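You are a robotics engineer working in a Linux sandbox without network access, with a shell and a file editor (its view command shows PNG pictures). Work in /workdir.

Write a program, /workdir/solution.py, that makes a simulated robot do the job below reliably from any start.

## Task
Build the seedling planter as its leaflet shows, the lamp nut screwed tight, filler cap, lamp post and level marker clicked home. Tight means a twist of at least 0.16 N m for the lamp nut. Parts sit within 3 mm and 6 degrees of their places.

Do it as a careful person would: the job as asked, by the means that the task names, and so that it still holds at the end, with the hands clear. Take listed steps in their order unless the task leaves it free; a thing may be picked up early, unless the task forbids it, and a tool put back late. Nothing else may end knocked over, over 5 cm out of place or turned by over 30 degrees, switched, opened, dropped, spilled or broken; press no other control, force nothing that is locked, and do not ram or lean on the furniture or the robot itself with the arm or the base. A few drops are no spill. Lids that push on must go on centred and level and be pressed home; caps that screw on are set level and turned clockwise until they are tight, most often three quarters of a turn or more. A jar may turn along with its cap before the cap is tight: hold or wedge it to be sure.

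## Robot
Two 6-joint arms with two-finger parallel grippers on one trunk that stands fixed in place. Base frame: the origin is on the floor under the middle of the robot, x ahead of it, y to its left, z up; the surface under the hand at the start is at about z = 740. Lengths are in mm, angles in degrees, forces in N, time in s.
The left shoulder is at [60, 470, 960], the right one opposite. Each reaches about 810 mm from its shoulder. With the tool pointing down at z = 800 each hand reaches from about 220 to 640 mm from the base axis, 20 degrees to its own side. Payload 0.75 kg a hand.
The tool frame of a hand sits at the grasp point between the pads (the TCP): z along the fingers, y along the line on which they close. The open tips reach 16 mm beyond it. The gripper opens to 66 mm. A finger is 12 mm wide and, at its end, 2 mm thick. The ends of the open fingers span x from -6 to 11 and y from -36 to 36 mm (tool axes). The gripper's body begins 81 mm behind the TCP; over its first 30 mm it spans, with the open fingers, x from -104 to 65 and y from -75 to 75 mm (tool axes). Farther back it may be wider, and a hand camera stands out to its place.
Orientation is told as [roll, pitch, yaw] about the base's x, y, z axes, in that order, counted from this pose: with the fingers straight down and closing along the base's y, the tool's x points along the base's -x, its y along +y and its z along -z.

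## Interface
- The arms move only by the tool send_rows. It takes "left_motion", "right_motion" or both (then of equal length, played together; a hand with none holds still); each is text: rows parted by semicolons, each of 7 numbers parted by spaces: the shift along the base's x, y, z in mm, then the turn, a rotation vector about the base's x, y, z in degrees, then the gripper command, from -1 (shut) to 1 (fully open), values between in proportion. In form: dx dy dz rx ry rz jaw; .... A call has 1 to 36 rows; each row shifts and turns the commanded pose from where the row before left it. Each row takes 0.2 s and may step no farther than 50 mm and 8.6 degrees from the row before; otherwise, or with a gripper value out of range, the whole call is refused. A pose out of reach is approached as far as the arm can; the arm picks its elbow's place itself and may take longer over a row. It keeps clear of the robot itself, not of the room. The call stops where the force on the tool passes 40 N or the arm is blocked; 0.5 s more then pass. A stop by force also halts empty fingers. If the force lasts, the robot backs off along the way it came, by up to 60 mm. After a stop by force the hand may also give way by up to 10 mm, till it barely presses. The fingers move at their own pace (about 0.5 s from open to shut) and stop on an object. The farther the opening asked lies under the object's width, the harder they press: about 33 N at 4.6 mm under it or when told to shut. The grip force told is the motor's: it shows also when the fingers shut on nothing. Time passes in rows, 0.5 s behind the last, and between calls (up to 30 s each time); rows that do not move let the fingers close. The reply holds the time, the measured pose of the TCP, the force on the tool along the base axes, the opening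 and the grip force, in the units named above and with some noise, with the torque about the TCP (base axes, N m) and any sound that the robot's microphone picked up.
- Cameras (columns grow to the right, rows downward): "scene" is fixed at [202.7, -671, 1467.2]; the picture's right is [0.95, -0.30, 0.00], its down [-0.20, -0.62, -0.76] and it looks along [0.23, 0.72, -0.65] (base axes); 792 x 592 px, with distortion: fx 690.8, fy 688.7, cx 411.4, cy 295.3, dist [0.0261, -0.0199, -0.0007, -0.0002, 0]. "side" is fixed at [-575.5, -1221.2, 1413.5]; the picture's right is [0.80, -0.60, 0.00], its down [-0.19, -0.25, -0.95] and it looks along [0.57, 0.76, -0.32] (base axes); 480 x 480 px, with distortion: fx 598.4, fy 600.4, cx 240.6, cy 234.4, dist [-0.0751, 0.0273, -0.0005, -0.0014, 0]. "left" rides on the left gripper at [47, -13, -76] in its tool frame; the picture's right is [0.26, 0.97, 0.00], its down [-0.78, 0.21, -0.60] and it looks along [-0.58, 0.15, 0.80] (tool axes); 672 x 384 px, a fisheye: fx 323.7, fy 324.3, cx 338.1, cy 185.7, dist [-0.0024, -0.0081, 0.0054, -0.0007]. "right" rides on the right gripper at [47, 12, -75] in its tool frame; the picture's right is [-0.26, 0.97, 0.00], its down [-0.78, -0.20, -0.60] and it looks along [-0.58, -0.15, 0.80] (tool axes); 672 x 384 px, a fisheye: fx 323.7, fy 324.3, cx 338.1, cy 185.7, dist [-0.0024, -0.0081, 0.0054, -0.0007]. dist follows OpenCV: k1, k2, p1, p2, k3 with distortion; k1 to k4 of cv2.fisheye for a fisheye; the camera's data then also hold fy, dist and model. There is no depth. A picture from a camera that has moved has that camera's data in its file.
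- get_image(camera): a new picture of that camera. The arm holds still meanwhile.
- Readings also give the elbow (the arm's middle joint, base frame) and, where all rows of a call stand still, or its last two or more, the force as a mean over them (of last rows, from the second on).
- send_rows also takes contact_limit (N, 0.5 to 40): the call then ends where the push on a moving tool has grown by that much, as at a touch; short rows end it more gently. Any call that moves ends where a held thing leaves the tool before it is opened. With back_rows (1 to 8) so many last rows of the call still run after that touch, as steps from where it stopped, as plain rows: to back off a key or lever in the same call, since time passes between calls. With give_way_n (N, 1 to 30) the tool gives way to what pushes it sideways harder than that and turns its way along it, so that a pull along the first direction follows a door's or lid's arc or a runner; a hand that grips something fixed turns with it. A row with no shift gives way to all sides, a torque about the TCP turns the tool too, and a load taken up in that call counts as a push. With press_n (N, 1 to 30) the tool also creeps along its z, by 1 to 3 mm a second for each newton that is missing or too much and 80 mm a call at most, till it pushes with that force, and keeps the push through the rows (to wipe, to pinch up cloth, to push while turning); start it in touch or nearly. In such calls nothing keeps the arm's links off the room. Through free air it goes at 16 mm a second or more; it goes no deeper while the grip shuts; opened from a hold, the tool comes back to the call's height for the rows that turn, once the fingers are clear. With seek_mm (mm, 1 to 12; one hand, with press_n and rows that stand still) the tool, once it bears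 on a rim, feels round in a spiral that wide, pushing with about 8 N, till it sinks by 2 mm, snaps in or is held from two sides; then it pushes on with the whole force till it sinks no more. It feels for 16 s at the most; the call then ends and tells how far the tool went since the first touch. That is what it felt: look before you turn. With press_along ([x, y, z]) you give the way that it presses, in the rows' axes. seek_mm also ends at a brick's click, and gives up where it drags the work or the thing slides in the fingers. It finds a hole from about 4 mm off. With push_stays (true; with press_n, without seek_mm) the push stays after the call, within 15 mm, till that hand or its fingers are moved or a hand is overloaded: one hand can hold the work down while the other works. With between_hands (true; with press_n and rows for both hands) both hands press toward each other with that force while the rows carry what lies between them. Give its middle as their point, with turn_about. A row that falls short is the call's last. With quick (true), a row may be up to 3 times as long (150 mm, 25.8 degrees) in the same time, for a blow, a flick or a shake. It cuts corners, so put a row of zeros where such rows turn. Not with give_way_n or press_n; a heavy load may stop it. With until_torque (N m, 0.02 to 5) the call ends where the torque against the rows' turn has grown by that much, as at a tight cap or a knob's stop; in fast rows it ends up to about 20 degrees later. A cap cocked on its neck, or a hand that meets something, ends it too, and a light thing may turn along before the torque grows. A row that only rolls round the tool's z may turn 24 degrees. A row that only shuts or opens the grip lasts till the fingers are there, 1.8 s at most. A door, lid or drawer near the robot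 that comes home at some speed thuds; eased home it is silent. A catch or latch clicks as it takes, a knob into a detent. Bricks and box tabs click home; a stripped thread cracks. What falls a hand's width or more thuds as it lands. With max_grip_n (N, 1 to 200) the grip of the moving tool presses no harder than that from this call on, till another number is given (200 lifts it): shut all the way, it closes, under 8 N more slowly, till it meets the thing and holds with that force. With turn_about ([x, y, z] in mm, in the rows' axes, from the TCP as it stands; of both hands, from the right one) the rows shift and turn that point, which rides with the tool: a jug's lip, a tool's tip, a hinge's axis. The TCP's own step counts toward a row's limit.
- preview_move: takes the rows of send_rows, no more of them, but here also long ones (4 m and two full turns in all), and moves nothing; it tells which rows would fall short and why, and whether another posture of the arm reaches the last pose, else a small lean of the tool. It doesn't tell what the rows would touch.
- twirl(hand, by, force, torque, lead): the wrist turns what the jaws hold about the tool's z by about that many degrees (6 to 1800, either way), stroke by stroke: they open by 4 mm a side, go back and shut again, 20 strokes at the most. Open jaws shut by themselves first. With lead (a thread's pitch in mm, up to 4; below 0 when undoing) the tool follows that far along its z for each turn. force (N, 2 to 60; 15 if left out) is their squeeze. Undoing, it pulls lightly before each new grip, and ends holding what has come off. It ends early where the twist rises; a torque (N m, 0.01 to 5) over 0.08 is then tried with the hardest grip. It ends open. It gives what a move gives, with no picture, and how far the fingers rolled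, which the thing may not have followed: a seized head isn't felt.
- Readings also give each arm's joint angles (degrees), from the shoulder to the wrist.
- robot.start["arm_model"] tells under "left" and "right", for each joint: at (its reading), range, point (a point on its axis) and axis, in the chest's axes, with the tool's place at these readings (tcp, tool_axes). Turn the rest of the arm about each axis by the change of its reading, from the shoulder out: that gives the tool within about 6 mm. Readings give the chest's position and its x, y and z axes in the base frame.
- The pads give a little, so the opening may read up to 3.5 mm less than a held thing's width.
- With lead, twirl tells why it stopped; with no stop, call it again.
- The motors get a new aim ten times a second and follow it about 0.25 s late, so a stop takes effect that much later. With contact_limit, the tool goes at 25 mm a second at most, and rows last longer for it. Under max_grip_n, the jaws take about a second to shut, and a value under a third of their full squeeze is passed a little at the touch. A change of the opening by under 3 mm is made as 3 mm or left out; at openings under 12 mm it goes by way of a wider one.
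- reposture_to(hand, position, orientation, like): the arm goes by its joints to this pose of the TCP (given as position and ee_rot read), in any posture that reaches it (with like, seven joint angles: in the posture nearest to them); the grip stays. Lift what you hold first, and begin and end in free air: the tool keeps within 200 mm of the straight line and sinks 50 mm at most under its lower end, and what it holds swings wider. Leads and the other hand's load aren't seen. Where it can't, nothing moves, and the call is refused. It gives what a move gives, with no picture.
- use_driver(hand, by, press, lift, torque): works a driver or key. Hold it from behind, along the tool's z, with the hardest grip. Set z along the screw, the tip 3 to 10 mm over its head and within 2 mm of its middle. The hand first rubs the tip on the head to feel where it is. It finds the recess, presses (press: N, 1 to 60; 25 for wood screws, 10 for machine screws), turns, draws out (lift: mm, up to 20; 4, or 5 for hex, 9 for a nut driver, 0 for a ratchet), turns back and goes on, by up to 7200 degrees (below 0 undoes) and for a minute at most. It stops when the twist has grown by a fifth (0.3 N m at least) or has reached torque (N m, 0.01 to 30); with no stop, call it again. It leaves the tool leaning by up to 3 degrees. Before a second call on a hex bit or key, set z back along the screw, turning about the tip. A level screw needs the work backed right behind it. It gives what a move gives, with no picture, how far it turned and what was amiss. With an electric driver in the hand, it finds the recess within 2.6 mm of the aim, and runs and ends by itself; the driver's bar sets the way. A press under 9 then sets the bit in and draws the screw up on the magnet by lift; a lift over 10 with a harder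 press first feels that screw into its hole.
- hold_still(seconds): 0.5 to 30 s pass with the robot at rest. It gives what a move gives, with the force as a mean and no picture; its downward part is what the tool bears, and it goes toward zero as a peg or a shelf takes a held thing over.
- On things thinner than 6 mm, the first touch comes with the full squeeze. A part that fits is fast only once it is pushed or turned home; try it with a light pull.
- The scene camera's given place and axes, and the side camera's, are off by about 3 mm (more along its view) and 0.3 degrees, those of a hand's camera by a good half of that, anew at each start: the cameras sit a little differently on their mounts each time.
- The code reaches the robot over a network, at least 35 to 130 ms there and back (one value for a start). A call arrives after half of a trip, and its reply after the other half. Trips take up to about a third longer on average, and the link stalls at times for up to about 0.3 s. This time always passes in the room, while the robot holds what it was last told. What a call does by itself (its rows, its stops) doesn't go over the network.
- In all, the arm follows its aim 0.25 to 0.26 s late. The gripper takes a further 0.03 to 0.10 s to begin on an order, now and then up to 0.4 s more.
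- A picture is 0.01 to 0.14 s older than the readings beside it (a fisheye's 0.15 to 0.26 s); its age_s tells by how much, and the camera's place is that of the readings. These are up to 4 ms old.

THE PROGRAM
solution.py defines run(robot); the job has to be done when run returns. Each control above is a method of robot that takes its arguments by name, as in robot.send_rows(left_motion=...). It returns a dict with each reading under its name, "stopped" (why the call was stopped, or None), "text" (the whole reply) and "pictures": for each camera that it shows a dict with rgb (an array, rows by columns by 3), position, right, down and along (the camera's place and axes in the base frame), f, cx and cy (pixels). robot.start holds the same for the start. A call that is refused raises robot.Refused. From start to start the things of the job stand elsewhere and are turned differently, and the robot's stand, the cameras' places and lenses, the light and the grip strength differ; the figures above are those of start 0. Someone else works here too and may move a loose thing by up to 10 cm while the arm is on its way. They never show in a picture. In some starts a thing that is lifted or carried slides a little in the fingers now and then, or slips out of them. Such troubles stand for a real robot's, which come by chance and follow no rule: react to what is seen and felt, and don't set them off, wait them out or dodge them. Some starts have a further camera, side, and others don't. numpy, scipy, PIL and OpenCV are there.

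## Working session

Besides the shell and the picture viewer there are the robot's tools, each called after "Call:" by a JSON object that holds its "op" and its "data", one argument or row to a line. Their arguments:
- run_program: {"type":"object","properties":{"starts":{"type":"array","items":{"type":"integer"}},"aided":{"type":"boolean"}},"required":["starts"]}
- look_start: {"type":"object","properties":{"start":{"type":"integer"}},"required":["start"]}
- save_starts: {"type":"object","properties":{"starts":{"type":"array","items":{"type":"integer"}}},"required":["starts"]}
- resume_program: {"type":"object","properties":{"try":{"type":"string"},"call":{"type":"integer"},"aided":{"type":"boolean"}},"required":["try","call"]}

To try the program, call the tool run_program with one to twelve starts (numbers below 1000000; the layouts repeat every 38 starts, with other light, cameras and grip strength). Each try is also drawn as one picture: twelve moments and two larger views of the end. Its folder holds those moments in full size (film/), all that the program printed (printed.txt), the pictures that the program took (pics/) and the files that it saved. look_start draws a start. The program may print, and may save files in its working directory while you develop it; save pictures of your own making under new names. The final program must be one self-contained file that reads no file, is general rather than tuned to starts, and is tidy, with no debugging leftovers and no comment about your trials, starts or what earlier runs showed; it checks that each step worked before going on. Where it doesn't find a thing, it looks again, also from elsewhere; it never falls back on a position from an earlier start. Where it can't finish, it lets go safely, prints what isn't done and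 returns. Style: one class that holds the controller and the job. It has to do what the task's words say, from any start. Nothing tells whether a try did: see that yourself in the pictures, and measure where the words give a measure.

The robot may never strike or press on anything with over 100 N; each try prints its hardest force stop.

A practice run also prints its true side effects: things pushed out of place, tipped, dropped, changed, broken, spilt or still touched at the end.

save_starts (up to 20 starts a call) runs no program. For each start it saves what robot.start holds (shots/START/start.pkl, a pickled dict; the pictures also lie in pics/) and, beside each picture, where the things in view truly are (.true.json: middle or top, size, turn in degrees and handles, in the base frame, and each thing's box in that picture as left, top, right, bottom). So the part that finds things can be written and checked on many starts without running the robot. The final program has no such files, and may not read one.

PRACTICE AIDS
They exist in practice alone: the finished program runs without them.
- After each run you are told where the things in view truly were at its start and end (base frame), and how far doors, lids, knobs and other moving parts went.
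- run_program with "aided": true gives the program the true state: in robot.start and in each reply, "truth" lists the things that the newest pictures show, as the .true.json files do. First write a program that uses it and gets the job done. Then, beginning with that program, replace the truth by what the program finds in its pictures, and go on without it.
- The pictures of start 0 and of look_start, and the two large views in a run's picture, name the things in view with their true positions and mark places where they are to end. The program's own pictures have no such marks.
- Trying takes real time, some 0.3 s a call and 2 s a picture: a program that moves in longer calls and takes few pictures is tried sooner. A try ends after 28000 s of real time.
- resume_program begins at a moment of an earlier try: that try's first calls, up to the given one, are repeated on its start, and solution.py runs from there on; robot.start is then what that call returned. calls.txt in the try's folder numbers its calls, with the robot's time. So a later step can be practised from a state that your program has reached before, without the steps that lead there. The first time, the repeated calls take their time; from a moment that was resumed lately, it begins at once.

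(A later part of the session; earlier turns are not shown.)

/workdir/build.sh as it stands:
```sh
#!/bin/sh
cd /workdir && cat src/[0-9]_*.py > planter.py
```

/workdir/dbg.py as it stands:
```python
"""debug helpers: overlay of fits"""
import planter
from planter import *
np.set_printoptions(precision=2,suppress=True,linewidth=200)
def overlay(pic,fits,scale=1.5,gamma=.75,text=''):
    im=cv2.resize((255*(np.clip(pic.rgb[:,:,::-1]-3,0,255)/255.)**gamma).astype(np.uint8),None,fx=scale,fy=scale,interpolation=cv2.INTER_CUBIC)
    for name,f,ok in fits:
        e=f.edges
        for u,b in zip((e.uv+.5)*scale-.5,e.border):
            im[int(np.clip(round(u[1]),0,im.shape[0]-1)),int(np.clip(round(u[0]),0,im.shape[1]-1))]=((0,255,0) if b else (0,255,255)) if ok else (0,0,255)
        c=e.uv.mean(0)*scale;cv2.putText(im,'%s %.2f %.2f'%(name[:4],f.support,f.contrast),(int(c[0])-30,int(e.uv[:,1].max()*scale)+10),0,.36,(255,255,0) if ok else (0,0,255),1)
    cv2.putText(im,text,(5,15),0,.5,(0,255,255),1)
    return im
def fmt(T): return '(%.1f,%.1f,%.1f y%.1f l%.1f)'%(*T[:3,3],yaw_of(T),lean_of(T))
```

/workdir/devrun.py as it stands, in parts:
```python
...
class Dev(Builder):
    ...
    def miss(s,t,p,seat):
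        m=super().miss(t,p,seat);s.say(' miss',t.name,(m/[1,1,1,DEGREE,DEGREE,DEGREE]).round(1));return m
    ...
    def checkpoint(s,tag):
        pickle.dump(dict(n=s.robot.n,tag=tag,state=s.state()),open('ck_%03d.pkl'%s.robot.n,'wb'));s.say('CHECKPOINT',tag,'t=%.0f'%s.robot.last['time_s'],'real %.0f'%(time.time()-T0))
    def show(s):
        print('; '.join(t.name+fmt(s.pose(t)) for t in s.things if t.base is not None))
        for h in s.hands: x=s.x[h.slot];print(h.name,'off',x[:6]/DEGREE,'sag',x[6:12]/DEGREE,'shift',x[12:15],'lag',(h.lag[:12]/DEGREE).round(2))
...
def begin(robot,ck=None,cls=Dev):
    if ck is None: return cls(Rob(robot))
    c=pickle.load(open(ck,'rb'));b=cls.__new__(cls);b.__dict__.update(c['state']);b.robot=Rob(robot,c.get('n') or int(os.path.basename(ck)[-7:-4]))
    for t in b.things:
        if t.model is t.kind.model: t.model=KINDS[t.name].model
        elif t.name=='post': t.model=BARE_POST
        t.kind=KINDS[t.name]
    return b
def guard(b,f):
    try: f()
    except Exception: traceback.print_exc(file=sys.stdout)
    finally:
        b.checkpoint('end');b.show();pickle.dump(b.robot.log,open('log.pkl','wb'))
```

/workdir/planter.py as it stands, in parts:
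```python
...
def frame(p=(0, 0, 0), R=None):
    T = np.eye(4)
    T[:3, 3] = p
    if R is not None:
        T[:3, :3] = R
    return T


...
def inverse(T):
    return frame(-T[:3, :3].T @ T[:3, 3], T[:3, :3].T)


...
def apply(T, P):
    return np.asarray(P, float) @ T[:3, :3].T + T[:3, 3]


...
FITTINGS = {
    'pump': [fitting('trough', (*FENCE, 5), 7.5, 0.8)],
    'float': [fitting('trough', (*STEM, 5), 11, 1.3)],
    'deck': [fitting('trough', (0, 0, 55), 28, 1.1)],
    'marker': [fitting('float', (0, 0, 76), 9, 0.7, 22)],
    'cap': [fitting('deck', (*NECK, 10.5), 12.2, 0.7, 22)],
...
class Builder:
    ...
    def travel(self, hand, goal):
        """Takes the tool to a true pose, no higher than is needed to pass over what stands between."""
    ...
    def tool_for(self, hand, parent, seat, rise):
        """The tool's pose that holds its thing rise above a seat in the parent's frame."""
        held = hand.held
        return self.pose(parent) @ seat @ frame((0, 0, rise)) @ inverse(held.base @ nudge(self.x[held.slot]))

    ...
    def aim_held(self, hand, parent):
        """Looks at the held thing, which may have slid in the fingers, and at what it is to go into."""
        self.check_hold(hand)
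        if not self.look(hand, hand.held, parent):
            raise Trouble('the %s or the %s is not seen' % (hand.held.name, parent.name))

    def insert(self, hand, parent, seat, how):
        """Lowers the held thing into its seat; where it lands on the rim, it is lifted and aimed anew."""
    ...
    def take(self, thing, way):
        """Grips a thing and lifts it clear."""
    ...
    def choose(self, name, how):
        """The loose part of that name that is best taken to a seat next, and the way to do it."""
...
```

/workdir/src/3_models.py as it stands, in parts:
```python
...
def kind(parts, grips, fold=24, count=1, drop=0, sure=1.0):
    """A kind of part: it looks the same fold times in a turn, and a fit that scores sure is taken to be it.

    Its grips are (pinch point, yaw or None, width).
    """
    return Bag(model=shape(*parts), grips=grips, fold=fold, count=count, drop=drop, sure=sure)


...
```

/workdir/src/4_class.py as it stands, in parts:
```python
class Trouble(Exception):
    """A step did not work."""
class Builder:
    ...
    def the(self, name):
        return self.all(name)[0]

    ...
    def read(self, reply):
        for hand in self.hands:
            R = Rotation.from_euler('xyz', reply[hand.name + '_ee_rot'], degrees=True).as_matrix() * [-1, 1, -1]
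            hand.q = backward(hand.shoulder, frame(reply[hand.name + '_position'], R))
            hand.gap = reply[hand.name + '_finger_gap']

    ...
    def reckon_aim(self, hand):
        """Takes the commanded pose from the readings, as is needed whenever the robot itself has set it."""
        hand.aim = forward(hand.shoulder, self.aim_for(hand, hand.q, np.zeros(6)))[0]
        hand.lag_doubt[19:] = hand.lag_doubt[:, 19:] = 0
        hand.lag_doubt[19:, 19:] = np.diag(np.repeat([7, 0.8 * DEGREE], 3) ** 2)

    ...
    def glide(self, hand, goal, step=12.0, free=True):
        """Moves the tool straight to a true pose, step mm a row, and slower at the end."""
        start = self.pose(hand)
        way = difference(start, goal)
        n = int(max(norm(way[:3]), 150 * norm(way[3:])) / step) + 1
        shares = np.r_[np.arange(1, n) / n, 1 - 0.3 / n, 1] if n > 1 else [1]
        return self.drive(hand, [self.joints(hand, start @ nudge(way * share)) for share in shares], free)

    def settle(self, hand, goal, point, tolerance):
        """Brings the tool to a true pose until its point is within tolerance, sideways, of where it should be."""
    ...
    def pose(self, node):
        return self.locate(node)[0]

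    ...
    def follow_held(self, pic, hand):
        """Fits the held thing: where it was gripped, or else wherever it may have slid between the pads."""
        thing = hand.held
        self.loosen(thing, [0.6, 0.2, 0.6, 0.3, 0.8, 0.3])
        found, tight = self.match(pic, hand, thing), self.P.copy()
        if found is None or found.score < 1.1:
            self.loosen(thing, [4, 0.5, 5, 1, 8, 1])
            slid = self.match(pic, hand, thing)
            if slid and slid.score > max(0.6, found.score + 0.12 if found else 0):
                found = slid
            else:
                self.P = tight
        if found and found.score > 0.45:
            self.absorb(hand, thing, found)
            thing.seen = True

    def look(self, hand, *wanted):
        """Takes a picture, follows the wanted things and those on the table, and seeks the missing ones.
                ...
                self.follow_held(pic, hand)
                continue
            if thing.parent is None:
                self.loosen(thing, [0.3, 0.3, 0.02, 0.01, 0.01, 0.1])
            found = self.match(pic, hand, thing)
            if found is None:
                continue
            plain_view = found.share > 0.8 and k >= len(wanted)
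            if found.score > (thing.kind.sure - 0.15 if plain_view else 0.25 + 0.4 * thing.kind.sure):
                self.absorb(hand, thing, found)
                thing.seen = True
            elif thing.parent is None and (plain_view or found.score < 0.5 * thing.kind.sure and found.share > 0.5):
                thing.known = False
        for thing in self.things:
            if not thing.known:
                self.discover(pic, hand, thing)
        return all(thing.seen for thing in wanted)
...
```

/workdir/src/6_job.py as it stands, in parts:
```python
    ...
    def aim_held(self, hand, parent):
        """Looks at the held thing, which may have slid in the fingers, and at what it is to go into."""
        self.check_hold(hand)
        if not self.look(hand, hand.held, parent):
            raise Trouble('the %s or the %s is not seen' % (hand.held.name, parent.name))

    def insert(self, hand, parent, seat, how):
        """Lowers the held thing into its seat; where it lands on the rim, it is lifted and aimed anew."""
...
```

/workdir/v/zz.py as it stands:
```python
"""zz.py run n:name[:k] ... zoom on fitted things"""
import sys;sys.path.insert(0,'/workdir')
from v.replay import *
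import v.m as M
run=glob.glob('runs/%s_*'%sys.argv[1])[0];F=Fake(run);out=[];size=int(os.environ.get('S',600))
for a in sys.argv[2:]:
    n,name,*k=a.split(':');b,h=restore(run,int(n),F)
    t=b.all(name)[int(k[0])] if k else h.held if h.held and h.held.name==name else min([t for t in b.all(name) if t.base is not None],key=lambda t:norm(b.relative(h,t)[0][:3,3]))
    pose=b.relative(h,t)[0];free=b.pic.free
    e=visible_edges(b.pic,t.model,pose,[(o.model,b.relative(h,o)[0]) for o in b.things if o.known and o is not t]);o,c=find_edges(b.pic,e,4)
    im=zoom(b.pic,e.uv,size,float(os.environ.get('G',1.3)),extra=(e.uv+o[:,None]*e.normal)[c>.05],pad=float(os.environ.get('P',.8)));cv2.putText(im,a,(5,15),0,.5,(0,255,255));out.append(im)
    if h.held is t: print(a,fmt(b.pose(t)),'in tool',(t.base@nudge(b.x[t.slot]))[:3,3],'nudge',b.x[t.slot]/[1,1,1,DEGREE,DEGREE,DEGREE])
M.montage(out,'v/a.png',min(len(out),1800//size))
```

Call:
{"op": "resume_program", "data": {
  "try": "011_start1",
  "call": 111,
  "aided": true
}}

```text
start 1: the program ran to its end; ended at 222 s after 11 calls; force stops 0; side effects: pl pump is still touched; pl pump does not stay where it was left; picture: runs/012_start1/film.png
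truly, at the start (base frame, mm): planter trough middle [574.0, 36.0, 771.0], turned -99.0 degrees; water pump middle [397.0, 163.0, 765.0], turned -114.0 degrees; level float middle [413.0, 79.0, 782.0], turned -77.0 degrees; planter deck middle [548.0, 278.0, 757.0], turned 5.0 degrees; net pot middle [342.0, 301.0, 760.0], turned -106.0 degrees; seedling plug middle [372.0, 385.0, 770.0], turned -111.0 degrees; grow dome middle [338.0, -269.0, 760.0], turned -130.0 degrees; net pot middle [489.0, 405.0, 760.0], turned -110.0 degrees; seedling plug middle [528.0, 489.0, 770.0], turned -38.0 degrees; grow dome middle [416.0, -371.0, 760.0], turned -126.0 degrees; net pot middle [596.0, 399.0, 760.0], turned -66.0 degrees; seedling plug middle [607.0, 509.0, 770.0], turned -2.0 degrees; grow dome middle [567.0, -377.0, 760.0], turned -73.0 degrees; net pot middle [777.0, 364.0, 760.0], turned -95.0 degrees; seedling plug middle [694.0, 472.0, 770.0], turned 53.0 degrees; grow dome middle [752.0, -351.0, 760.0], turned -87.0 degrees
truly, at the end (base frame, mm): planter trough middle [397.0, 4.0, 771.0], turned 179.0 degrees; water pump middle [443.0, -6.0, 782.0], turned 178.0 degrees; level float middle [269.0, 157.0, 782.0], turned -76.0 degrees; planter deck middle [548.0, 278.0, 757.0], turned 5.0 degrees; net pot middle [342.0, 301.0, 760.0], turned -106.0 degrees; seedling plug middle [372.0, 385.0, 770.0], turned -111.0 degrees; grow dome middle [338.0, -269.0, 760.0], turned -130.0 degrees; net pot middle [489.0, 405.0, 760.0], turned -110.0 degrees; seedling plug middle [528.0, 489.0, 770.0], turned -38.0 degrees; grow dome middle [416.0, -371.0, 760.0], turned -126.0 degrees; net pot middle [596.0, 399.0, 760.0], turned -66.0 degrees; seedling plug middle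 [607.0, 509.0, 770.0], turned -2.0 degrees; grow dome middle [567.0, -377.0, 760.0], turned -73.0 degrees; net pot middle [777.0, 364.0, 760.0], turned -95.0 degrees; seedling plug middle [694.0, 472.0, 770.0], turned 53.0 degrees; grow dome middle [752.0, -351.0, 760.0], turned -87.0 degrees
3.5  1.2] err [-0.09  0.06  0.33 -0.02  0.03 -0.12] tcp [-2.2  1.6 -1.9] C F[-0.6, 1.1, -10.2] gap 12.6
#119    drive l 19 mv [ -0.1  35.  -68.2 -15.3  31.   76.6] err [ 0.01 -0.25  0.03 -0.24  0.16  0.17] tcp [-0.5 -0.4  2.4] 
#120  look l pump[0.62/0.23/52] d=[ 0.7 -0.2  0.3  0.1  0.4  0.5] trough[0.77/0.61/73] d=[-0.  -0.2  0.  -0.  -0.   0. ]
#121    drive l 3 mv [-0.1  0.5  1.6  0.3 -2.2  0.4] err [ 0.02  0.25 -0.3   0.29  0.13 -0.2 ] tcp [ 1.1  0.5 -1.1] 
#122  look l !pump[0.38/0.09/53] d=[-0.   0.1 -0.3  0.   0.  -0. ] trough[0.54/0.64/52] d=[ 0.1  0.   0.   0.  -0.  -0. ] LOST dome
Traceback (most recent call last):
  File "/workdir/devrun.py", line 74, in guard
    try: f()
         ~^^
  File "solution.py", line 7, in f
    t=b.the(n);how=FITTINGS[n][0];b.fit_in(n,how);b.miss(t,t.parent,how.seat);b.checkpoint(n)
                                  ~~~~~~~~^^^^^^^
  File "/workdir/planter.py", line 1359, in fit_in
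    self.insert(hand, parent, seat, how)
    ~~~~~~~~~~~^^^^^^^^^^^^^^^^^^^^^^^^^
  File "/workdir/planter.py", line 1314, in insert
    self.aim_held(hand, parent)
    ~~~~~~~~~~~~~^^^^^^^^^^^^^^
  File "/workdir/planter.py", line 1304, in aim_held
    raise Trouble('the %s or the %s is not seen' % (hand.held.name, parent.name))
planter.Trouble: the pump or the trough is not seen
#122 CHECKPOINT end t=222 real 225
trough(391.3,20.3,740.0 y178.7 l0.1); deck(541.7,276.8,739.7 y4.7 l0.0); head(527.3,-290.4,740.2 y179.6 l0.0); post(679.8,-298.8,739.8 y-0.7 l0.2); pump(437.0,-8.1,757.1 y-1.2 l0.3); pot(335.6,299.8,739.8 y-0.0 l0.1); pot(590.4,397.5,739.7 y-0.0 l0.0); pot(483.0,404.4,740.0 y-0.0 l0.0); pot(771.4,362.1,739.7 y0.0 l0.0); plug(366.7,385.7,740.2 y-0.0 l0.1); plug(602.6,508.9,740.3 y-0.0 l0.0); plug(688.8,471.1,740.1 y-0.0 l0.0); plug(521.8,487.6,740.0 y-0.0 l0.0); dome(408.2,-374.6,739.9 y-0.0 l0.0); dome(744.8,-353.9,739.8 y0.0 l0.0); dome(559.0,-380.5,740.0 y-0.0 l0.0); dome(332.3,-274.0,740.2 y0.0 l0.0); float(262.3,155.5,740.2 y-0.0 l0.0); cap(262.2,-114.2,740.1 y-0.1 l0.0); nut(391.7,-146.2,740.0 y-0.0 l0.0); marker(316.1,-169.0,740.0 y0.3 l0.0)
left off [ 0.08 -0.12  0.35  0.06  2.57  0.66] sag [ 0.    0.02 -0.06  0.01 -0.03  0.  ] shift [ 3.78 -1.59  0.4 ] lag [-0.08 -0.15 -0.05 -0.58 -0.27 -0.3   0.11  1.13  0.22  0.05  0.16  0.14]
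right off [ 0.02  0.36 -0.08 -0.81  1.93 -1.9 ] sag [ 0.   -0.   -0.06  0.08 -0.16  0.  ] shift [-2.44 -0.52  2.05] lag [-0.08 -0.15 -0.07 -0.59 -0.25 -0.3   0.12  1.02  0.32  0.08  0.18  0.17]
```

```bash
cd /workdir && python - <<'E'
p='src/6_job.py';s=open(p).read()
s=s.replace('''        if not self.look(hand, hand.held, parent):
            raise Trouble('the %s or the %s is not seen' % (hand.held.name, parent.name))
''','''        self.look(hand, hand.held, parent)
        if not parent.seen:
            raise Trouble('the %s is not seen' % parent.name)
''')
open(p,'w').write(s)
p='src/4_class.py';s=open(p).read()
s=s.replace("found.score > (thing.kind.sure - 0.15 if plain_view else 0.25 + 0.4 * thing.kind.sure)","found.score > (thing.kind.sure - 0.15 if plain_view else 0.25 + 0.35 * thing.kind.sure)")
open(p,'w').write(s)
p='devrun.py';s=open(p).read()
s=s.replace("b.checkpoint('end');b.show();","b.checkpoint('end');")
open(p,'w').write(s)
E
./build.sh
```

```text
(no output)
```

Call:
{"op": "resume_program", "data": {
  "try": "011_start1",
  "call": 111,
  "aided": true
}}

```text
start 1: the program ran to its end; ended at 259 s after 41 calls; force stops 0; side effects: pl pump is still touched; picture: runs/013_start1/film.png
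truly, at the start (base frame, mm): planter trough middle [574.0, 36.0, 771.0], turned -99.0 degrees; water pump middle [397.0, 163.0, 765.0], turned -114.0 degrees; level float middle [413.0, 79.0, 782.0], turned -77.0 degrees; planter deck middle [548.0, 278.0, 757.0], turned 5.0 degrees; net pot middle [342.0, 301.0, 760.0], turned -106.0 degrees; seedling plug middle [372.0, 385.0, 770.0], turned -111.0 degrees; grow dome middle [338.0, -269.0, 760.0], turned -130.0 degrees; net pot middle [489.0, 405.0, 760.0], turned -110.0 degrees; seedling plug middle [528.0, 489.0, 770.0], turned -38.0 degrees; grow dome middle [416.0, -371.0, 760.0], turned -126.0 degrees; net pot middle [596.0, 399.0, 760.0], turned -66.0 degrees; seedling plug middle [607.0, 509.0, 770.0], turned -2.0 degrees; grow dome middle [567.0, -377.0, 760.0], turned -73.0 degrees; net pot middle [777.0, 364.0, 760.0], turned -95.0 degrees; seedling plug middle [694.0, 472.0, 770.0], turned 53.0 degrees; grow dome middle [752.0, -351.0, 760.0], turned -87.0 degrees
truly, at the end (base frame, mm): planter trough middle [397.0, 4.0, 771.0], turned 179.0 degrees; water pump middle [443.0, -12.0, 778.0], turned -179.0 degrees; level float middle [269.0, 157.0, 782.0], turned -76.0 degrees; planter deck middle [548.0, 278.0, 757.0], turned 5.0 degrees; net pot middle [342.0, 301.0, 760.0], turned -106.0 degrees; seedling plug middle [372.0, 385.0, 770.0], turned -111.0 degrees; grow dome middle [338.0, -269.0, 760.0], turned -130.0 degrees; net pot middle [489.0, 405.0, 760.0], turned -110.0 degrees; seedling plug middle [528.0, 489.0, 770.0], turned -38.0 degrees; grow dome middle [416.0, -371.0, 760.0], turned -126.0 degrees; net pot middle [596.0, 399.0, 760.0], turned -66.0 degrees; seedling plug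 middle [607.0, 509.0, 770.0], turned -2.0 degrees; grow dome middle [567.0, -377.0, 760.0], turned -73.0 degrees; net pot middle [777.0, 364.0, 760.0], turned -95.0 degrees; seedling plug middle [694.0, 472.0, 770.0], turned 53.0 degrees; grow dome middle [752.0, -351.0, 760.0], turned -87.0 degrees
] tcp [ 0.7 -0.8  2. ] 
#139    drive l 5 mv [-0.1  1.3  0.5  0.1 -1.5  0.1] err [-0.08 -1.05 -0.07 -0.07  0.01  0.06] tcp [ 1.4 -3.1 11.8] C F[1.6, -0.2, 10.3] gap 12.6
#139  miss pump [ 2.1 -3.9  9.1 -0.9 -0.7 -0.1]
#140    drive l 1 mv [ 0.1 -0.5 -0.3  0.4  1.8 -0.6] err [ 0.12  0.27 -0.22 -0.24  0.3   0.1 ] tcp [ 0.2  0.7 -1.7] 
#141  look l pump[0.38/0.26/50] d=[ 0.  -0.3 -0.  -0.2  0.1  0.2] trough[0.55/0.64/47] d=[ 0.  -0.1  0.1  0.  -0.   0. ]
#142    drive l 1 mv [-0.2 -0.   0.4  0.4 -0.6  0.1] err [ 0.12 -0.07 -0.49 -0.07  0.72  0.11] tcp [0.9 0.2 2.9] 
#143    drive l 1 mv [-0.1  0.1  0.5  0.1 -0.7 -0.1] err [ 0.03  0.03  0.05 -0.08 -0.2   0.13] tcp [ 0.4 -0.1 -0.4] 
#144    drive l 1 mv [-0.  -0.  -0.   0.1  0.2 -0.1] err [-0.01 -0.1  -0.1   0.14  0.23 -0.1 ] tcp [0.1 0.1 1.3] 
#145    drive l 4 mv [ 0.   1.3  0.4 -0.4 -1.7  0.5] err [-0.04 -1.12  0.15 -0.26  0.28  0.1 ] tcp [ 0.  -1.9 10.9] C F[-9.4, 13.5, 10.9] gap 12.6
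#145  miss pump [ 0.4 -2.5  8.3 -0.7 -0.3 -0.1]
#146    drive l 1 mv [ 0.  -0.4 -0.5  0.6  1.5 -0.6] err [ 0.01  0.12  0.48  0.04 -0.44 -0.07] tcp [-0.6  1.3 -3.7] 
#147  look l pump[0.44/0.35/36] d=[-0.2 -0.1 -0.1  0.1  0.4  0.1] trough[0.70/0.58/33] d=[ 0.1  0.   0.   0.  -0.   0. ]
#148    drive l 1 mv [-0.1 -0.1  0.2  0.1 -0.5  0.2] err [ 0.07 -0.07 -0.01 -0.2   0.01  0.17] tcp [ 0.4 -0.   0.9] 
#149    drive l 1 mv [-0.1  0.1  0.   0.2 -0.  -0.2] err [-0.02 -0.04  0.09 -0.11 -0.18  0.14] tcp [-0.2 -0.4  0.1] 
#150    drive l 1 mv [ 0.   0.  -0.1  0.1  0.2 -0.1] err [-0.06 -0.09 -0.15 -0.04  0.1   0.01] tcp [-0.2 -1.   1.8] 
#151    drive l 1 mv [ 0.1  0.1  0.2  0.  -0.1 -0. ] err [-0.05 -0.06  0.38 -0.21 -0.29  0.04] tcp [-1.3  0.1 -1.2] 
#152    drive l 4 mv [ 0.   1.3 -0.1 -0.1 -1.2  0.4] err [ 0.06 -0.98 -0.11 -0.47  0.38 -0.01] tcp [ 1.  -2.1 11. ] C F[-10.8, 13.2, 10.4] gap 12.6
#152  miss pump [ 1.1 -2.9  8.4 -0.8 -0.1  0.2]
Traceback (most recent call last):
  File "/workdir/devrun.py", line 74, in guard
    try: f()
         ~^^
  File "solution.py", line 7, in f
    t=b.the(n);how=FITTINGS[n][0];b.fit_in(n,how);b.miss(t,t.parent,how.seat);b.checkpoint(n)
                                  ~~~~~~~~^^^^^^^
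  File "/workdir/planter.py", line 1360, in fit_in
    self.insert(hand, parent, seat, how)
    ~~~~~~~~~~~^^^^^^^^^^^^^^^^^^^^^^^^^
  File "/workdir/planter.py", line 1320, in insert
    raise Trouble('the %s does not go in' % thing.name)
planter.Trouble: the pump does not go in
#152 CHECKPOINT end t=258 real 95
```

```bash
cd /workdir && sed -n 9,32p runs/013_start1/printed.txt | cut -c1-200; G=2.6 P=1.2 S=600 python v/zz.py 013 120:pump 122:pump 141:pump
```

```text
#119    drive l 19 mv [ -0.1  35.  -68.3 -15.6  31.4  76.4] err [-0.09  0.13 -0.39  0.01  0.54 -0.03] tcp [-1.1 -0.3  0.5] 
#120  look l pump[0.62/0.17/52] d=[ 0.8 -0.1  0.4  0.2  0.2  0.5] trough[0.65/0.61/68] d=[-0.1 -0.2 -0.   0.  -0.  -0. ] LOST dome
#121    drive l 1 mv [ 0.1  0.   2.1 -0.1 -2.7  0.7] err [ 0.1   0.04  0.4  -0.2  -0.46  0.29] tcp [ 0.2  0.6 -2.4] 
#122  look l pump[0.49/0.12/43] d=[-0.5  0.3  0.   0.5  0.3  0.2] trough[0.59/0.57/51] d=[ 0. -0.  0.  0. -0.  0.]
#123    drive l 1 mv [-0.  -0.3  0.8 -0.  -1.   0.2] err [ 0.07  0.2   0.29 -0.19 -0.26  0.42] tcp [-0.5  0.9 -3.5] 
#124    drive l 1 mv [-0.1 -0.2 -0.3  0.2  0.3 -0.4] err [ 0.08  0.08 -0.65 -0.27  0.62  0.47] tcp [ 0.4 -0.6  2.6] 
#125    drive l 1 mv [-0.1 -0.1  0.6  0.3 -0.6 -0.5] err [ 0.06  0.15 -0.34 -0.02  0.24 -0.11] tcp [0.7 0.1 0.2] 
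#126    drive l 1 mv [-0.1 -0.2  0.3  0.  -0.2  0.1] err [ 0.04  0.08 -0.26  0.04  0.19  0.04] tcp [0.6 0.1 0.5] 
#127    drive l 4 mv [-0.   1.   0.7 -0.1 -1.7  0.1] err [ 0.02 -0.95  0.18  0.01  0.25 -0.02] tcp [ 0.8 -0.6  9. ] C F[-1.8, 3.6, 10.7] gap 12.6
#127  miss pump [ 1.1 -1.   6.4 -0.4 -0.3  0. ]
#128    drive l 1 mv [-0.  -0.4 -0.8  0.1  1.6 -0.2] err [ 0.03  0.02  0.18  0.13 -0.01  0.02] tcp [ 0.   1.2 -1.3] 
#129  look l pump[0.48/0.05/52] d=[ 0.   0.1 -0.1  0.3  0.1  0.1] trough[0.51/0.54/51] d=[-0.1 -0.2  0.  -0.   0.  -0. ]
#130    drive l 1 mv [ 0.1 -0.1  0.6 -0.4 -0.9  0.3] err [ 0.01  0.03 -0.39 -0.13  0.35 -0.14] tcp [ 0.1 -0.7  1.7] 
#131    drive l 1 mv [-0.  -0.   0.4  0.1 -0.4  0.1] err [ 0.03  0.06  0.07 -0.16 -0.13 -0.07] tcp [-0.1 -0.1 -0.9] 
#132    drive l 4 mv [-0.   1.   0.4  0.1 -1.4  0.2] err [ 0.04 -0.77 -0.14 -0.13  0.34  0.03] tcp [ 1.  -1.4  8.8] C F[4.2, -3.7, 12.1] gap 12.6
#132  miss pump [ 1.3 -1.8  6.2 -0.5 -0.3  0. ]
#133    drive l 1 mv [-0.  -0.6 -0.4  0.2  1.5 -0.2] err [ 0.03  0.11  0.17 -0.05 -0.57  0.18] tcp [ 0.8 -0.5 -1.8] 
#134  look l pump[0.60/0.24/50] d=[-1.8  8.3  2.4  8.7  1.8  0.1] trough[0.81/0.75/27] d=[ 0.1  0.1  0.1 -0.  -0.   0.1]
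#135    drive l 3 mv [  1.4  -5.4  12.8  -6.9 -14.2   5.8] err [-0.12  0.12 -0.06  0.43  0.18 -0.29] tcp [-0.8  0.4 -1.4] 
#136    drive l 1 mv [ 0.1 -0.1  0.1 -0.4 -0.2  0.3] err [-0.08  0.03  0.04  0.29  0.11 -0.06] tcp [-0.7  0.5 -0.9] 
#137    drive l 1 mv [ 0.1 -0.  -0.  -0.3 -0.1  0.1] err [ 0.06 -0.01 -0.19 -0.31  0.11  0.41] tcp [ 0.3 -0.7  1.3] 
#138    drive l 1 mv [-0.1  0.   0.2  0.3 -0.1 -0.4] err [ 0.09 -0.06 -0.21 -0.34  0.08  0.36] tcp [ 0.7 -0.8  2. ] 
#139    drive l 5 mv [-0.1  1.3  0.5  0.1 -1.5  0.1] err [-0.08 -1.05 -0.07 -0.07  0.01  0.06] tcp [ 1.4 -3.1 11.8] C F[1.6, -0.2, 10.3] gap 12.6
#139  miss pump [ 2.1 -3.9  9.1 -0.9 -0.7 -0.1]
120:pump (435.3,-9.2,769.3 y-0.9 l0.6) in tool [10.14  0.33 47.12] nudge [0.15 0.26 0.62 0.1  0.34 0.51]
122:pump (435.5,-8.0,756.1 y-1.2 l0.5) in tool [10.45  0.04 46.9 ] nudge [-0.21  0.51  0.79  0.53  0.61  0.75]
141:pump (435.7,-8.2,756.8 y-0.9 l0.6) in tool [18.09  0.23 42.6 ] nudge [-2.17  8.54  3.71  9.43  2.66  1.13]
```

View /workdir/v/a.png

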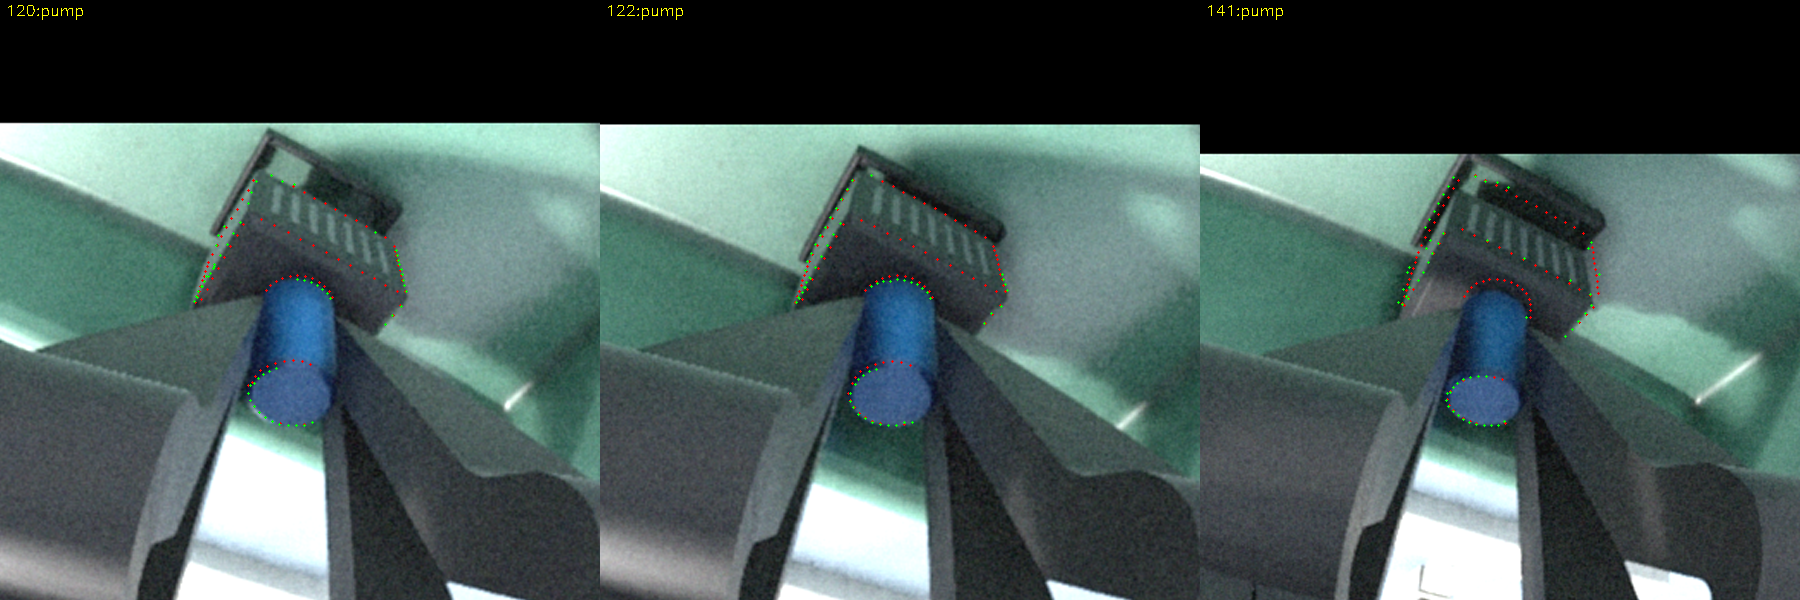

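```bash
cd /workdir && sed -i 's/slid.score > max(0.6, found.score + 0.12 if found else 0)/slid.score > max(0.9 * thing.kind.sure, found.score + 0.15 if found else 0)/' src/4_class.py && ./build.sh; cat > solution.py <<'E'
import sys;sys.path.insert(0,'/workdir')
from devrun import *
def run(robot):
    b=begin(robot,'/workdir/runs/011_start1/ck_111.pkl');b.verbose=1
    def f():
        how=FITTINGS['pump'][0];parent=b.the('trough');t,way=b.choose('pump',how);h,seat=way.hand,how.seat@way.spin
        b.take(t,way);b.look(h,t)
        b.travel(h,b.tool_for(h,parent,seat,how.entry+16));b.aim_held(h,parent);b.checkpoint('over');b.verbose=2
        for off in ((0,0),(2,0),(0,-2),(-2,2),(0,0)):
            s=seat@frame((*off,0))
            foot=apply(inverse(b.pose(h)),b.pose(t)[:3,3])
            b.glide(h,b.tool_for(h,parent,s,how.entry+6));b.settle(h,b.tool_for(h,parent,s,how.entry+2),foot,.6);b.miss(t,parent,seat)
            t0=b.robot.last['time_s']
            r=b.robot.send_rows(**{h.name+'_motion':';'.join(['0 0 0 0 0 0 -1']*5)},press_n=8,seek_mm=4,press_along=[0,0,-1]);b.read(r);b.reckon_aim(h)
            print('took',r['time_s']-t0,r[h.name+'_contact_force']);b.miss(t,parent,seat)
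            b.glide(h,b.tool_for(h,parent,seat,how.entry+10),free=False);b.aim_held(h,parent)
    guard(b,f)
E
```

```text
(no output)
```

Call:
{"op": "resume_program", "data": {
  "try": "011_start1",
  "call": 111,
  "aided": true
}}

```text
start 1: the program ran to its end; ended at 321 s after 50 calls; force stops 1, the hardest at 40 N; side effects: pl pump is still touched; picture: runs/014_start1/film.png
truly, at the start (base frame, mm): planter trough middle [574.0, 36.0, 771.0], turned -99.0 degrees; water pump middle [397.0, 163.0, 765.0], turned -114.0 degrees; level float middle [413.0, 79.0, 782.0], turned -77.0 degrees; planter deck middle [548.0, 278.0, 757.0], turned 5.0 degrees; net pot middle [342.0, 301.0, 760.0], turned -106.0 degrees; seedling plug middle [372.0, 385.0, 770.0], turned -111.0 degrees; grow dome middle [338.0, -269.0, 760.0], turned -130.0 degrees; net pot middle [489.0, 405.0, 760.0], turned -110.0 degrees; seedling plug middle [528.0, 489.0, 770.0], turned -38.0 degrees; grow dome middle [416.0, -371.0, 760.0], turned -126.0 degrees; net pot middle [596.0, 399.0, 760.0], turned -66.0 degrees; seedling plug middle [607.0, 509.0, 770.0], turned -2.0 degrees; grow dome middle [567.0, -377.0, 760.0], turned -73.0 degrees; net pot middle [777.0, 364.0, 760.0], turned -95.0 degrees; seedling plug middle [694.0, 472.0, 770.0], turned 53.0 degrees; grow dome middle [752.0, -351.0, 760.0], turned -87.0 degrees
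truly, at the end (base frame, mm): planter trough middle [397.0, 4.0, 771.0], turned 179.0 degrees; water pump middle [437.0, 6.0, 798.0], turned -166.0 degrees; level float middle [269.0, 157.0, 782.0], turned -76.0 degrees; planter deck middle [548.0, 278.0, 757.0], turned 5.0 degrees; net pot middle [342.0, 301.0, 760.0], turned -106.0 degrees; seedling plug middle [372.0, 385.0, 770.0], turned -111.0 degrees; grow dome middle [338.0, -269.0, 760.0], turned -130.0 degrees; net pot middle [489.0, 405.0, 760.0], turned -110.0 degrees; seedling plug middle [528.0, 489.0, 770.0], turned -38.0 degrees; grow dome middle [416.0, -371.0, 760.0], turned -126.0 degrees; net pot middle [596.0, 399.0, 760.0], turned -66.0 degrees; seedling plug middle [607.0, 509.0, 770.0], turned -2.0 degrees; grow dome middle [567.0, -377.0, 760.0], turned -73.0 degrees; net pot middle [777.0, 364.0, 760.0], turned -95.0 degrees; seedling plug middle [694.0, 472.0, 770.0], turned 53.0 degrees; grow dome middle [752.0, -351.0, 760.0], turned -87.0 degrees
.5 -0.1 -0.4  0.3] err [-0.01  0.45 -0.36  0.13  0.35 -0.3 ] tcp [-0.3  0.7 -3. ] 
#150    drive l 1 mv [ 0.  -0.5  0.4 -0.1 -0.3  0.3] err [ 0.01  0.4  -0.42  0.01  0.29  0.34] tcp [ 0.   0.1 -2. ] 
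#150  miss pump [-2.1  2.3  7.5  0.2  0.1 -0.4]
   #151 send_rows STOP stopped in row 5 (left hand): it sank and bears again, or is held from two sides; the commanded pose is now the measured one ['the left tool went since the first touch: [0.4, -1.1, -7.0]', 'stopped in row 5 (left hand): it sank and bears again, or is held from two sides; the commanded pose is now the measured one']
took 6.599999999999966 [-14.2, 16.0, 0.6]
#151  miss pump [  7.6  -5.8 -13.1  -2.9  -2.4  -0.2]
#152    drive l 4 mv [-0.3 -0.7 -5.1  0.6  9.5 -1.4] err [ 0.03 -0.2   1.21 -0.1  -0.93  0.38] tcp [-1.1  1.5 -4.2] C F[3.7, -3.1, -8.6] gap 12.6
#153  look l !pump[0.07/0.02/44] d=[-0.2  0.1 -0.1  0.   0.  -0. ] trough[0.51/0.37/43] d=[-0.  -0.1  0.  -0.  -0.   0. ]
#154    drive l 1 mv [-0.   0.5 -1.   0.1  0.4 -0.4] err [-0.01  1.02 -0.02  0.21 -0.03 -0.23] tcp [ -1.2   2.3 -10.8] 
#155    drive l 1 mv [ 0.  -0.7  0.2 -0.2 -0.5  0.3] err [-0.02 -0.67  0.07 -0.3  -0.08  0.53] tcp [ 0.2 -2.1  7. ] 
#156    drive l 1 mv [ 0.   0.7 -0.1  0.3  0.1 -0.5] err [-0.08 -0.27  0.68 -0.07 -0.64 -0.04] tcp [-1.  -0.5 -0.5] 
#157    drive l 1 mv [ 0.1  0.3 -0.7  0.1  0.6  0. ] err [ 0.1  -0.08  0.47 -0.21 -0.34  0.2 ] tcp [-0.2  0.8 -1.5] 
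#158    drive l 1 mv [-0.1  0.1 -0.5  0.2  0.3 -0.2] err [-0.02  0.18 -0.38 -0.07  0.19 -0.02] tcp [ 0.  -0.8  0.2] 
#158  miss pump [ 0.  -0.8  9.7 -0.1  0.   0. ]
   #159 send_rows STOP stopped in row 5 (left hand): the force on the tool passed its limit at 40 N (the readings are from after the stop); the commanded pose is now the measured one ['the left tool went since the first touch: [1.7, -0.8, -4.3]', 'stops so far: 1, the hardest at 40 N', 'stopped in row 5 (left hand): the force on the tool passed its limit at 40 N (the readings are from after the stop); the commanded pose is now the measured one']
took 7.899999999999977 [11.9, -13.7, 5.1]
#159  miss pump [  3.4  -2.1 -20.5   1.9   0.1  -1.7]
   #160 send_rows   ['stops so far: 1, the hardest at 40 N']
#160    drive l 5 mv [ 0.3 -6.7  6.1 -1.  -1.  -1.1] err [ 0.01 -0.27  1.66 -0.04 -1.21 -0.28] tcp [-1.7  2.2 -5.9] C F[20.0, -25.3, -5.5] gap 11.9
#161  look l !pump[0.29/0.14/35] d=[ 0.1 -0.1  0.1 -0.  -0.   0. ] trough[0.78/0.67/27] d=[-0.1 -0.1  0.  -0.   0.   0. ]
#161 CHECKPOINT end t=320 real 219
```

```bash
cd /workdir && grep -v "drive l" runs/014_start1/printed.txt | cut -c1-230 | head -32;  G=2.6 P=1.2 S=450 python v/zz.py 014 $(ls runs/014_start1/ov/*.pkl | tail -7 | sed 's/.*\///;s/.pkl/:pump/') >/dev/null
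```

```text
#111 PICK pump (334.8,172.7,740.0 y66.1 l0.0) left cost 0.3 tilt 10 [-51.  24.  24.  12.  32. -51.]
#113  look l pump[1.00/0.77/96] d=[ 0.  -0.3  0.1 -0.  -0.   0.1]
#117  grip 0 gap 12.6 F 32.2
#119  look l pump[0.82/0.57/55] d=[ 0.  -0.3  0.4 -0.5  0.1 -0.5]
#121  look l pump[0.49/0.23/53] d=[ 0.4 -0.  -0.3  0.1 -0.2 -0. ] trough[0.78/0.61/74] d=[-0.  -0.2  0.  -0.  -0.   0. ]
#121 CHECKPOINT over t=220 real 27
#126  miss pump [-0.2  0.7  8.1  0.   0.3  0.2]
   #127 send_rows STOP stopped in row 5 (left hand): it sank and bears again, or is held from two sides; the commanded pose is now the measured one ['the left tool went since the first touch: [0.5, -2.1, -5.1]', 'stopped in row 5 
took 4.300000000000011 [-4.2, 5.6, 2.5]
#127  miss pump [ 3.4 -9.5  2.3 -2.3 -1.6  0.2]
#129  look l !pump[0.36/0.14/39] d=[-0.1 -0.1 -0.2 -0.   0.  -0. ] trough[0.93/0.58/40] d=[ 0.  -0.1  0.1 -0.  -0.   0.1] LOST dome
#134  miss pump [ 1.7  1.1  9.   0.1 -0.1  0. ]
   #135 send_rows   ['the left tool went since the first touch: [-0.5, -2.3, -3.1]']
took 19.400000000000006 [17.3, -21.7, 8.0]
#135  miss pump [  4.3 -12.7  -1.2  -3.3  -2.8  -0.2]
#137  look l !pump[0.41/0.08/49] d=[ 0.   0.1  0.   0.  -0.   0. ] trough[0.92/0.57/24] d=[-0.1  0.2  0.   0.  -0.   0. ]
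#142  miss pump [-0.5  1.3  7.6  0.6  0.4  0.1]
   #143 send_rows   ['the left tool went since the first touch: [0.4, -3.2, -3.3]']
took 19.599999999999966 [9.6, -22.3, 12.6]
#143  miss pump [  5.1 -13.8  -4.4  -3.8  -1.6  -5.3]
#145  look l !pump[0.21/0.08/53] d=[ 0.  -0.1 -0.1  0.   0.   0. ] trough[0.78/0.64/60] d=[ 0.2 -0.2  0.  -0.  -0.   0. ]
#150  miss pump [-2.1  2.3  7.5  0.2  0.1 -0.4]
   #151 send_rows STOP stopped in row 5 (left hand): it sank and bears again, or is held from two sides; the commanded pose is now the measured one ['the left tool went since the first touch: [0.4, -1.1, -7.0]', 'stopped in row 5 
took 6.599999999999966 [-14.2, 16.0, 0.6]
#151  miss pump [  7.6  -5.8 -13.1  -2.9  -2.4  -0.2]
#153  look l !pump[0.07/0.02/44] d=[-0.2  0.1 -0.1  0.   0.  -0. ] trough[0.51/0.37/43] d=[-0.  -0.1  0.  -0.  -0.   0. ]
#158  miss pump [ 0.  -0.8  9.7 -0.1  0.   0. ]
   #159 send_rows STOP stopped in row 5 (left hand): the force on the tool passed its limit at 40 N (the readings are from after the stop); the commanded pose is now the measured one ['the left tool went since the first touch: [1.
took 7.899999999999977 [11.9, -13.7, 5.1]
#159  miss pump [  3.4  -2.1 -20.5   1.9   0.1  -1.7]
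   #160 send_rows   ['stops so far: 1, the hardest at 40 N']
#161  look l !pump[0.29/0.14/35] d=[ 0.1 -0.1  0.1 -0.  -0.   0. ] trough[0.78/0.67/27] d=[-0.1 -0.1  0.  -0.   0.   0. ]
```

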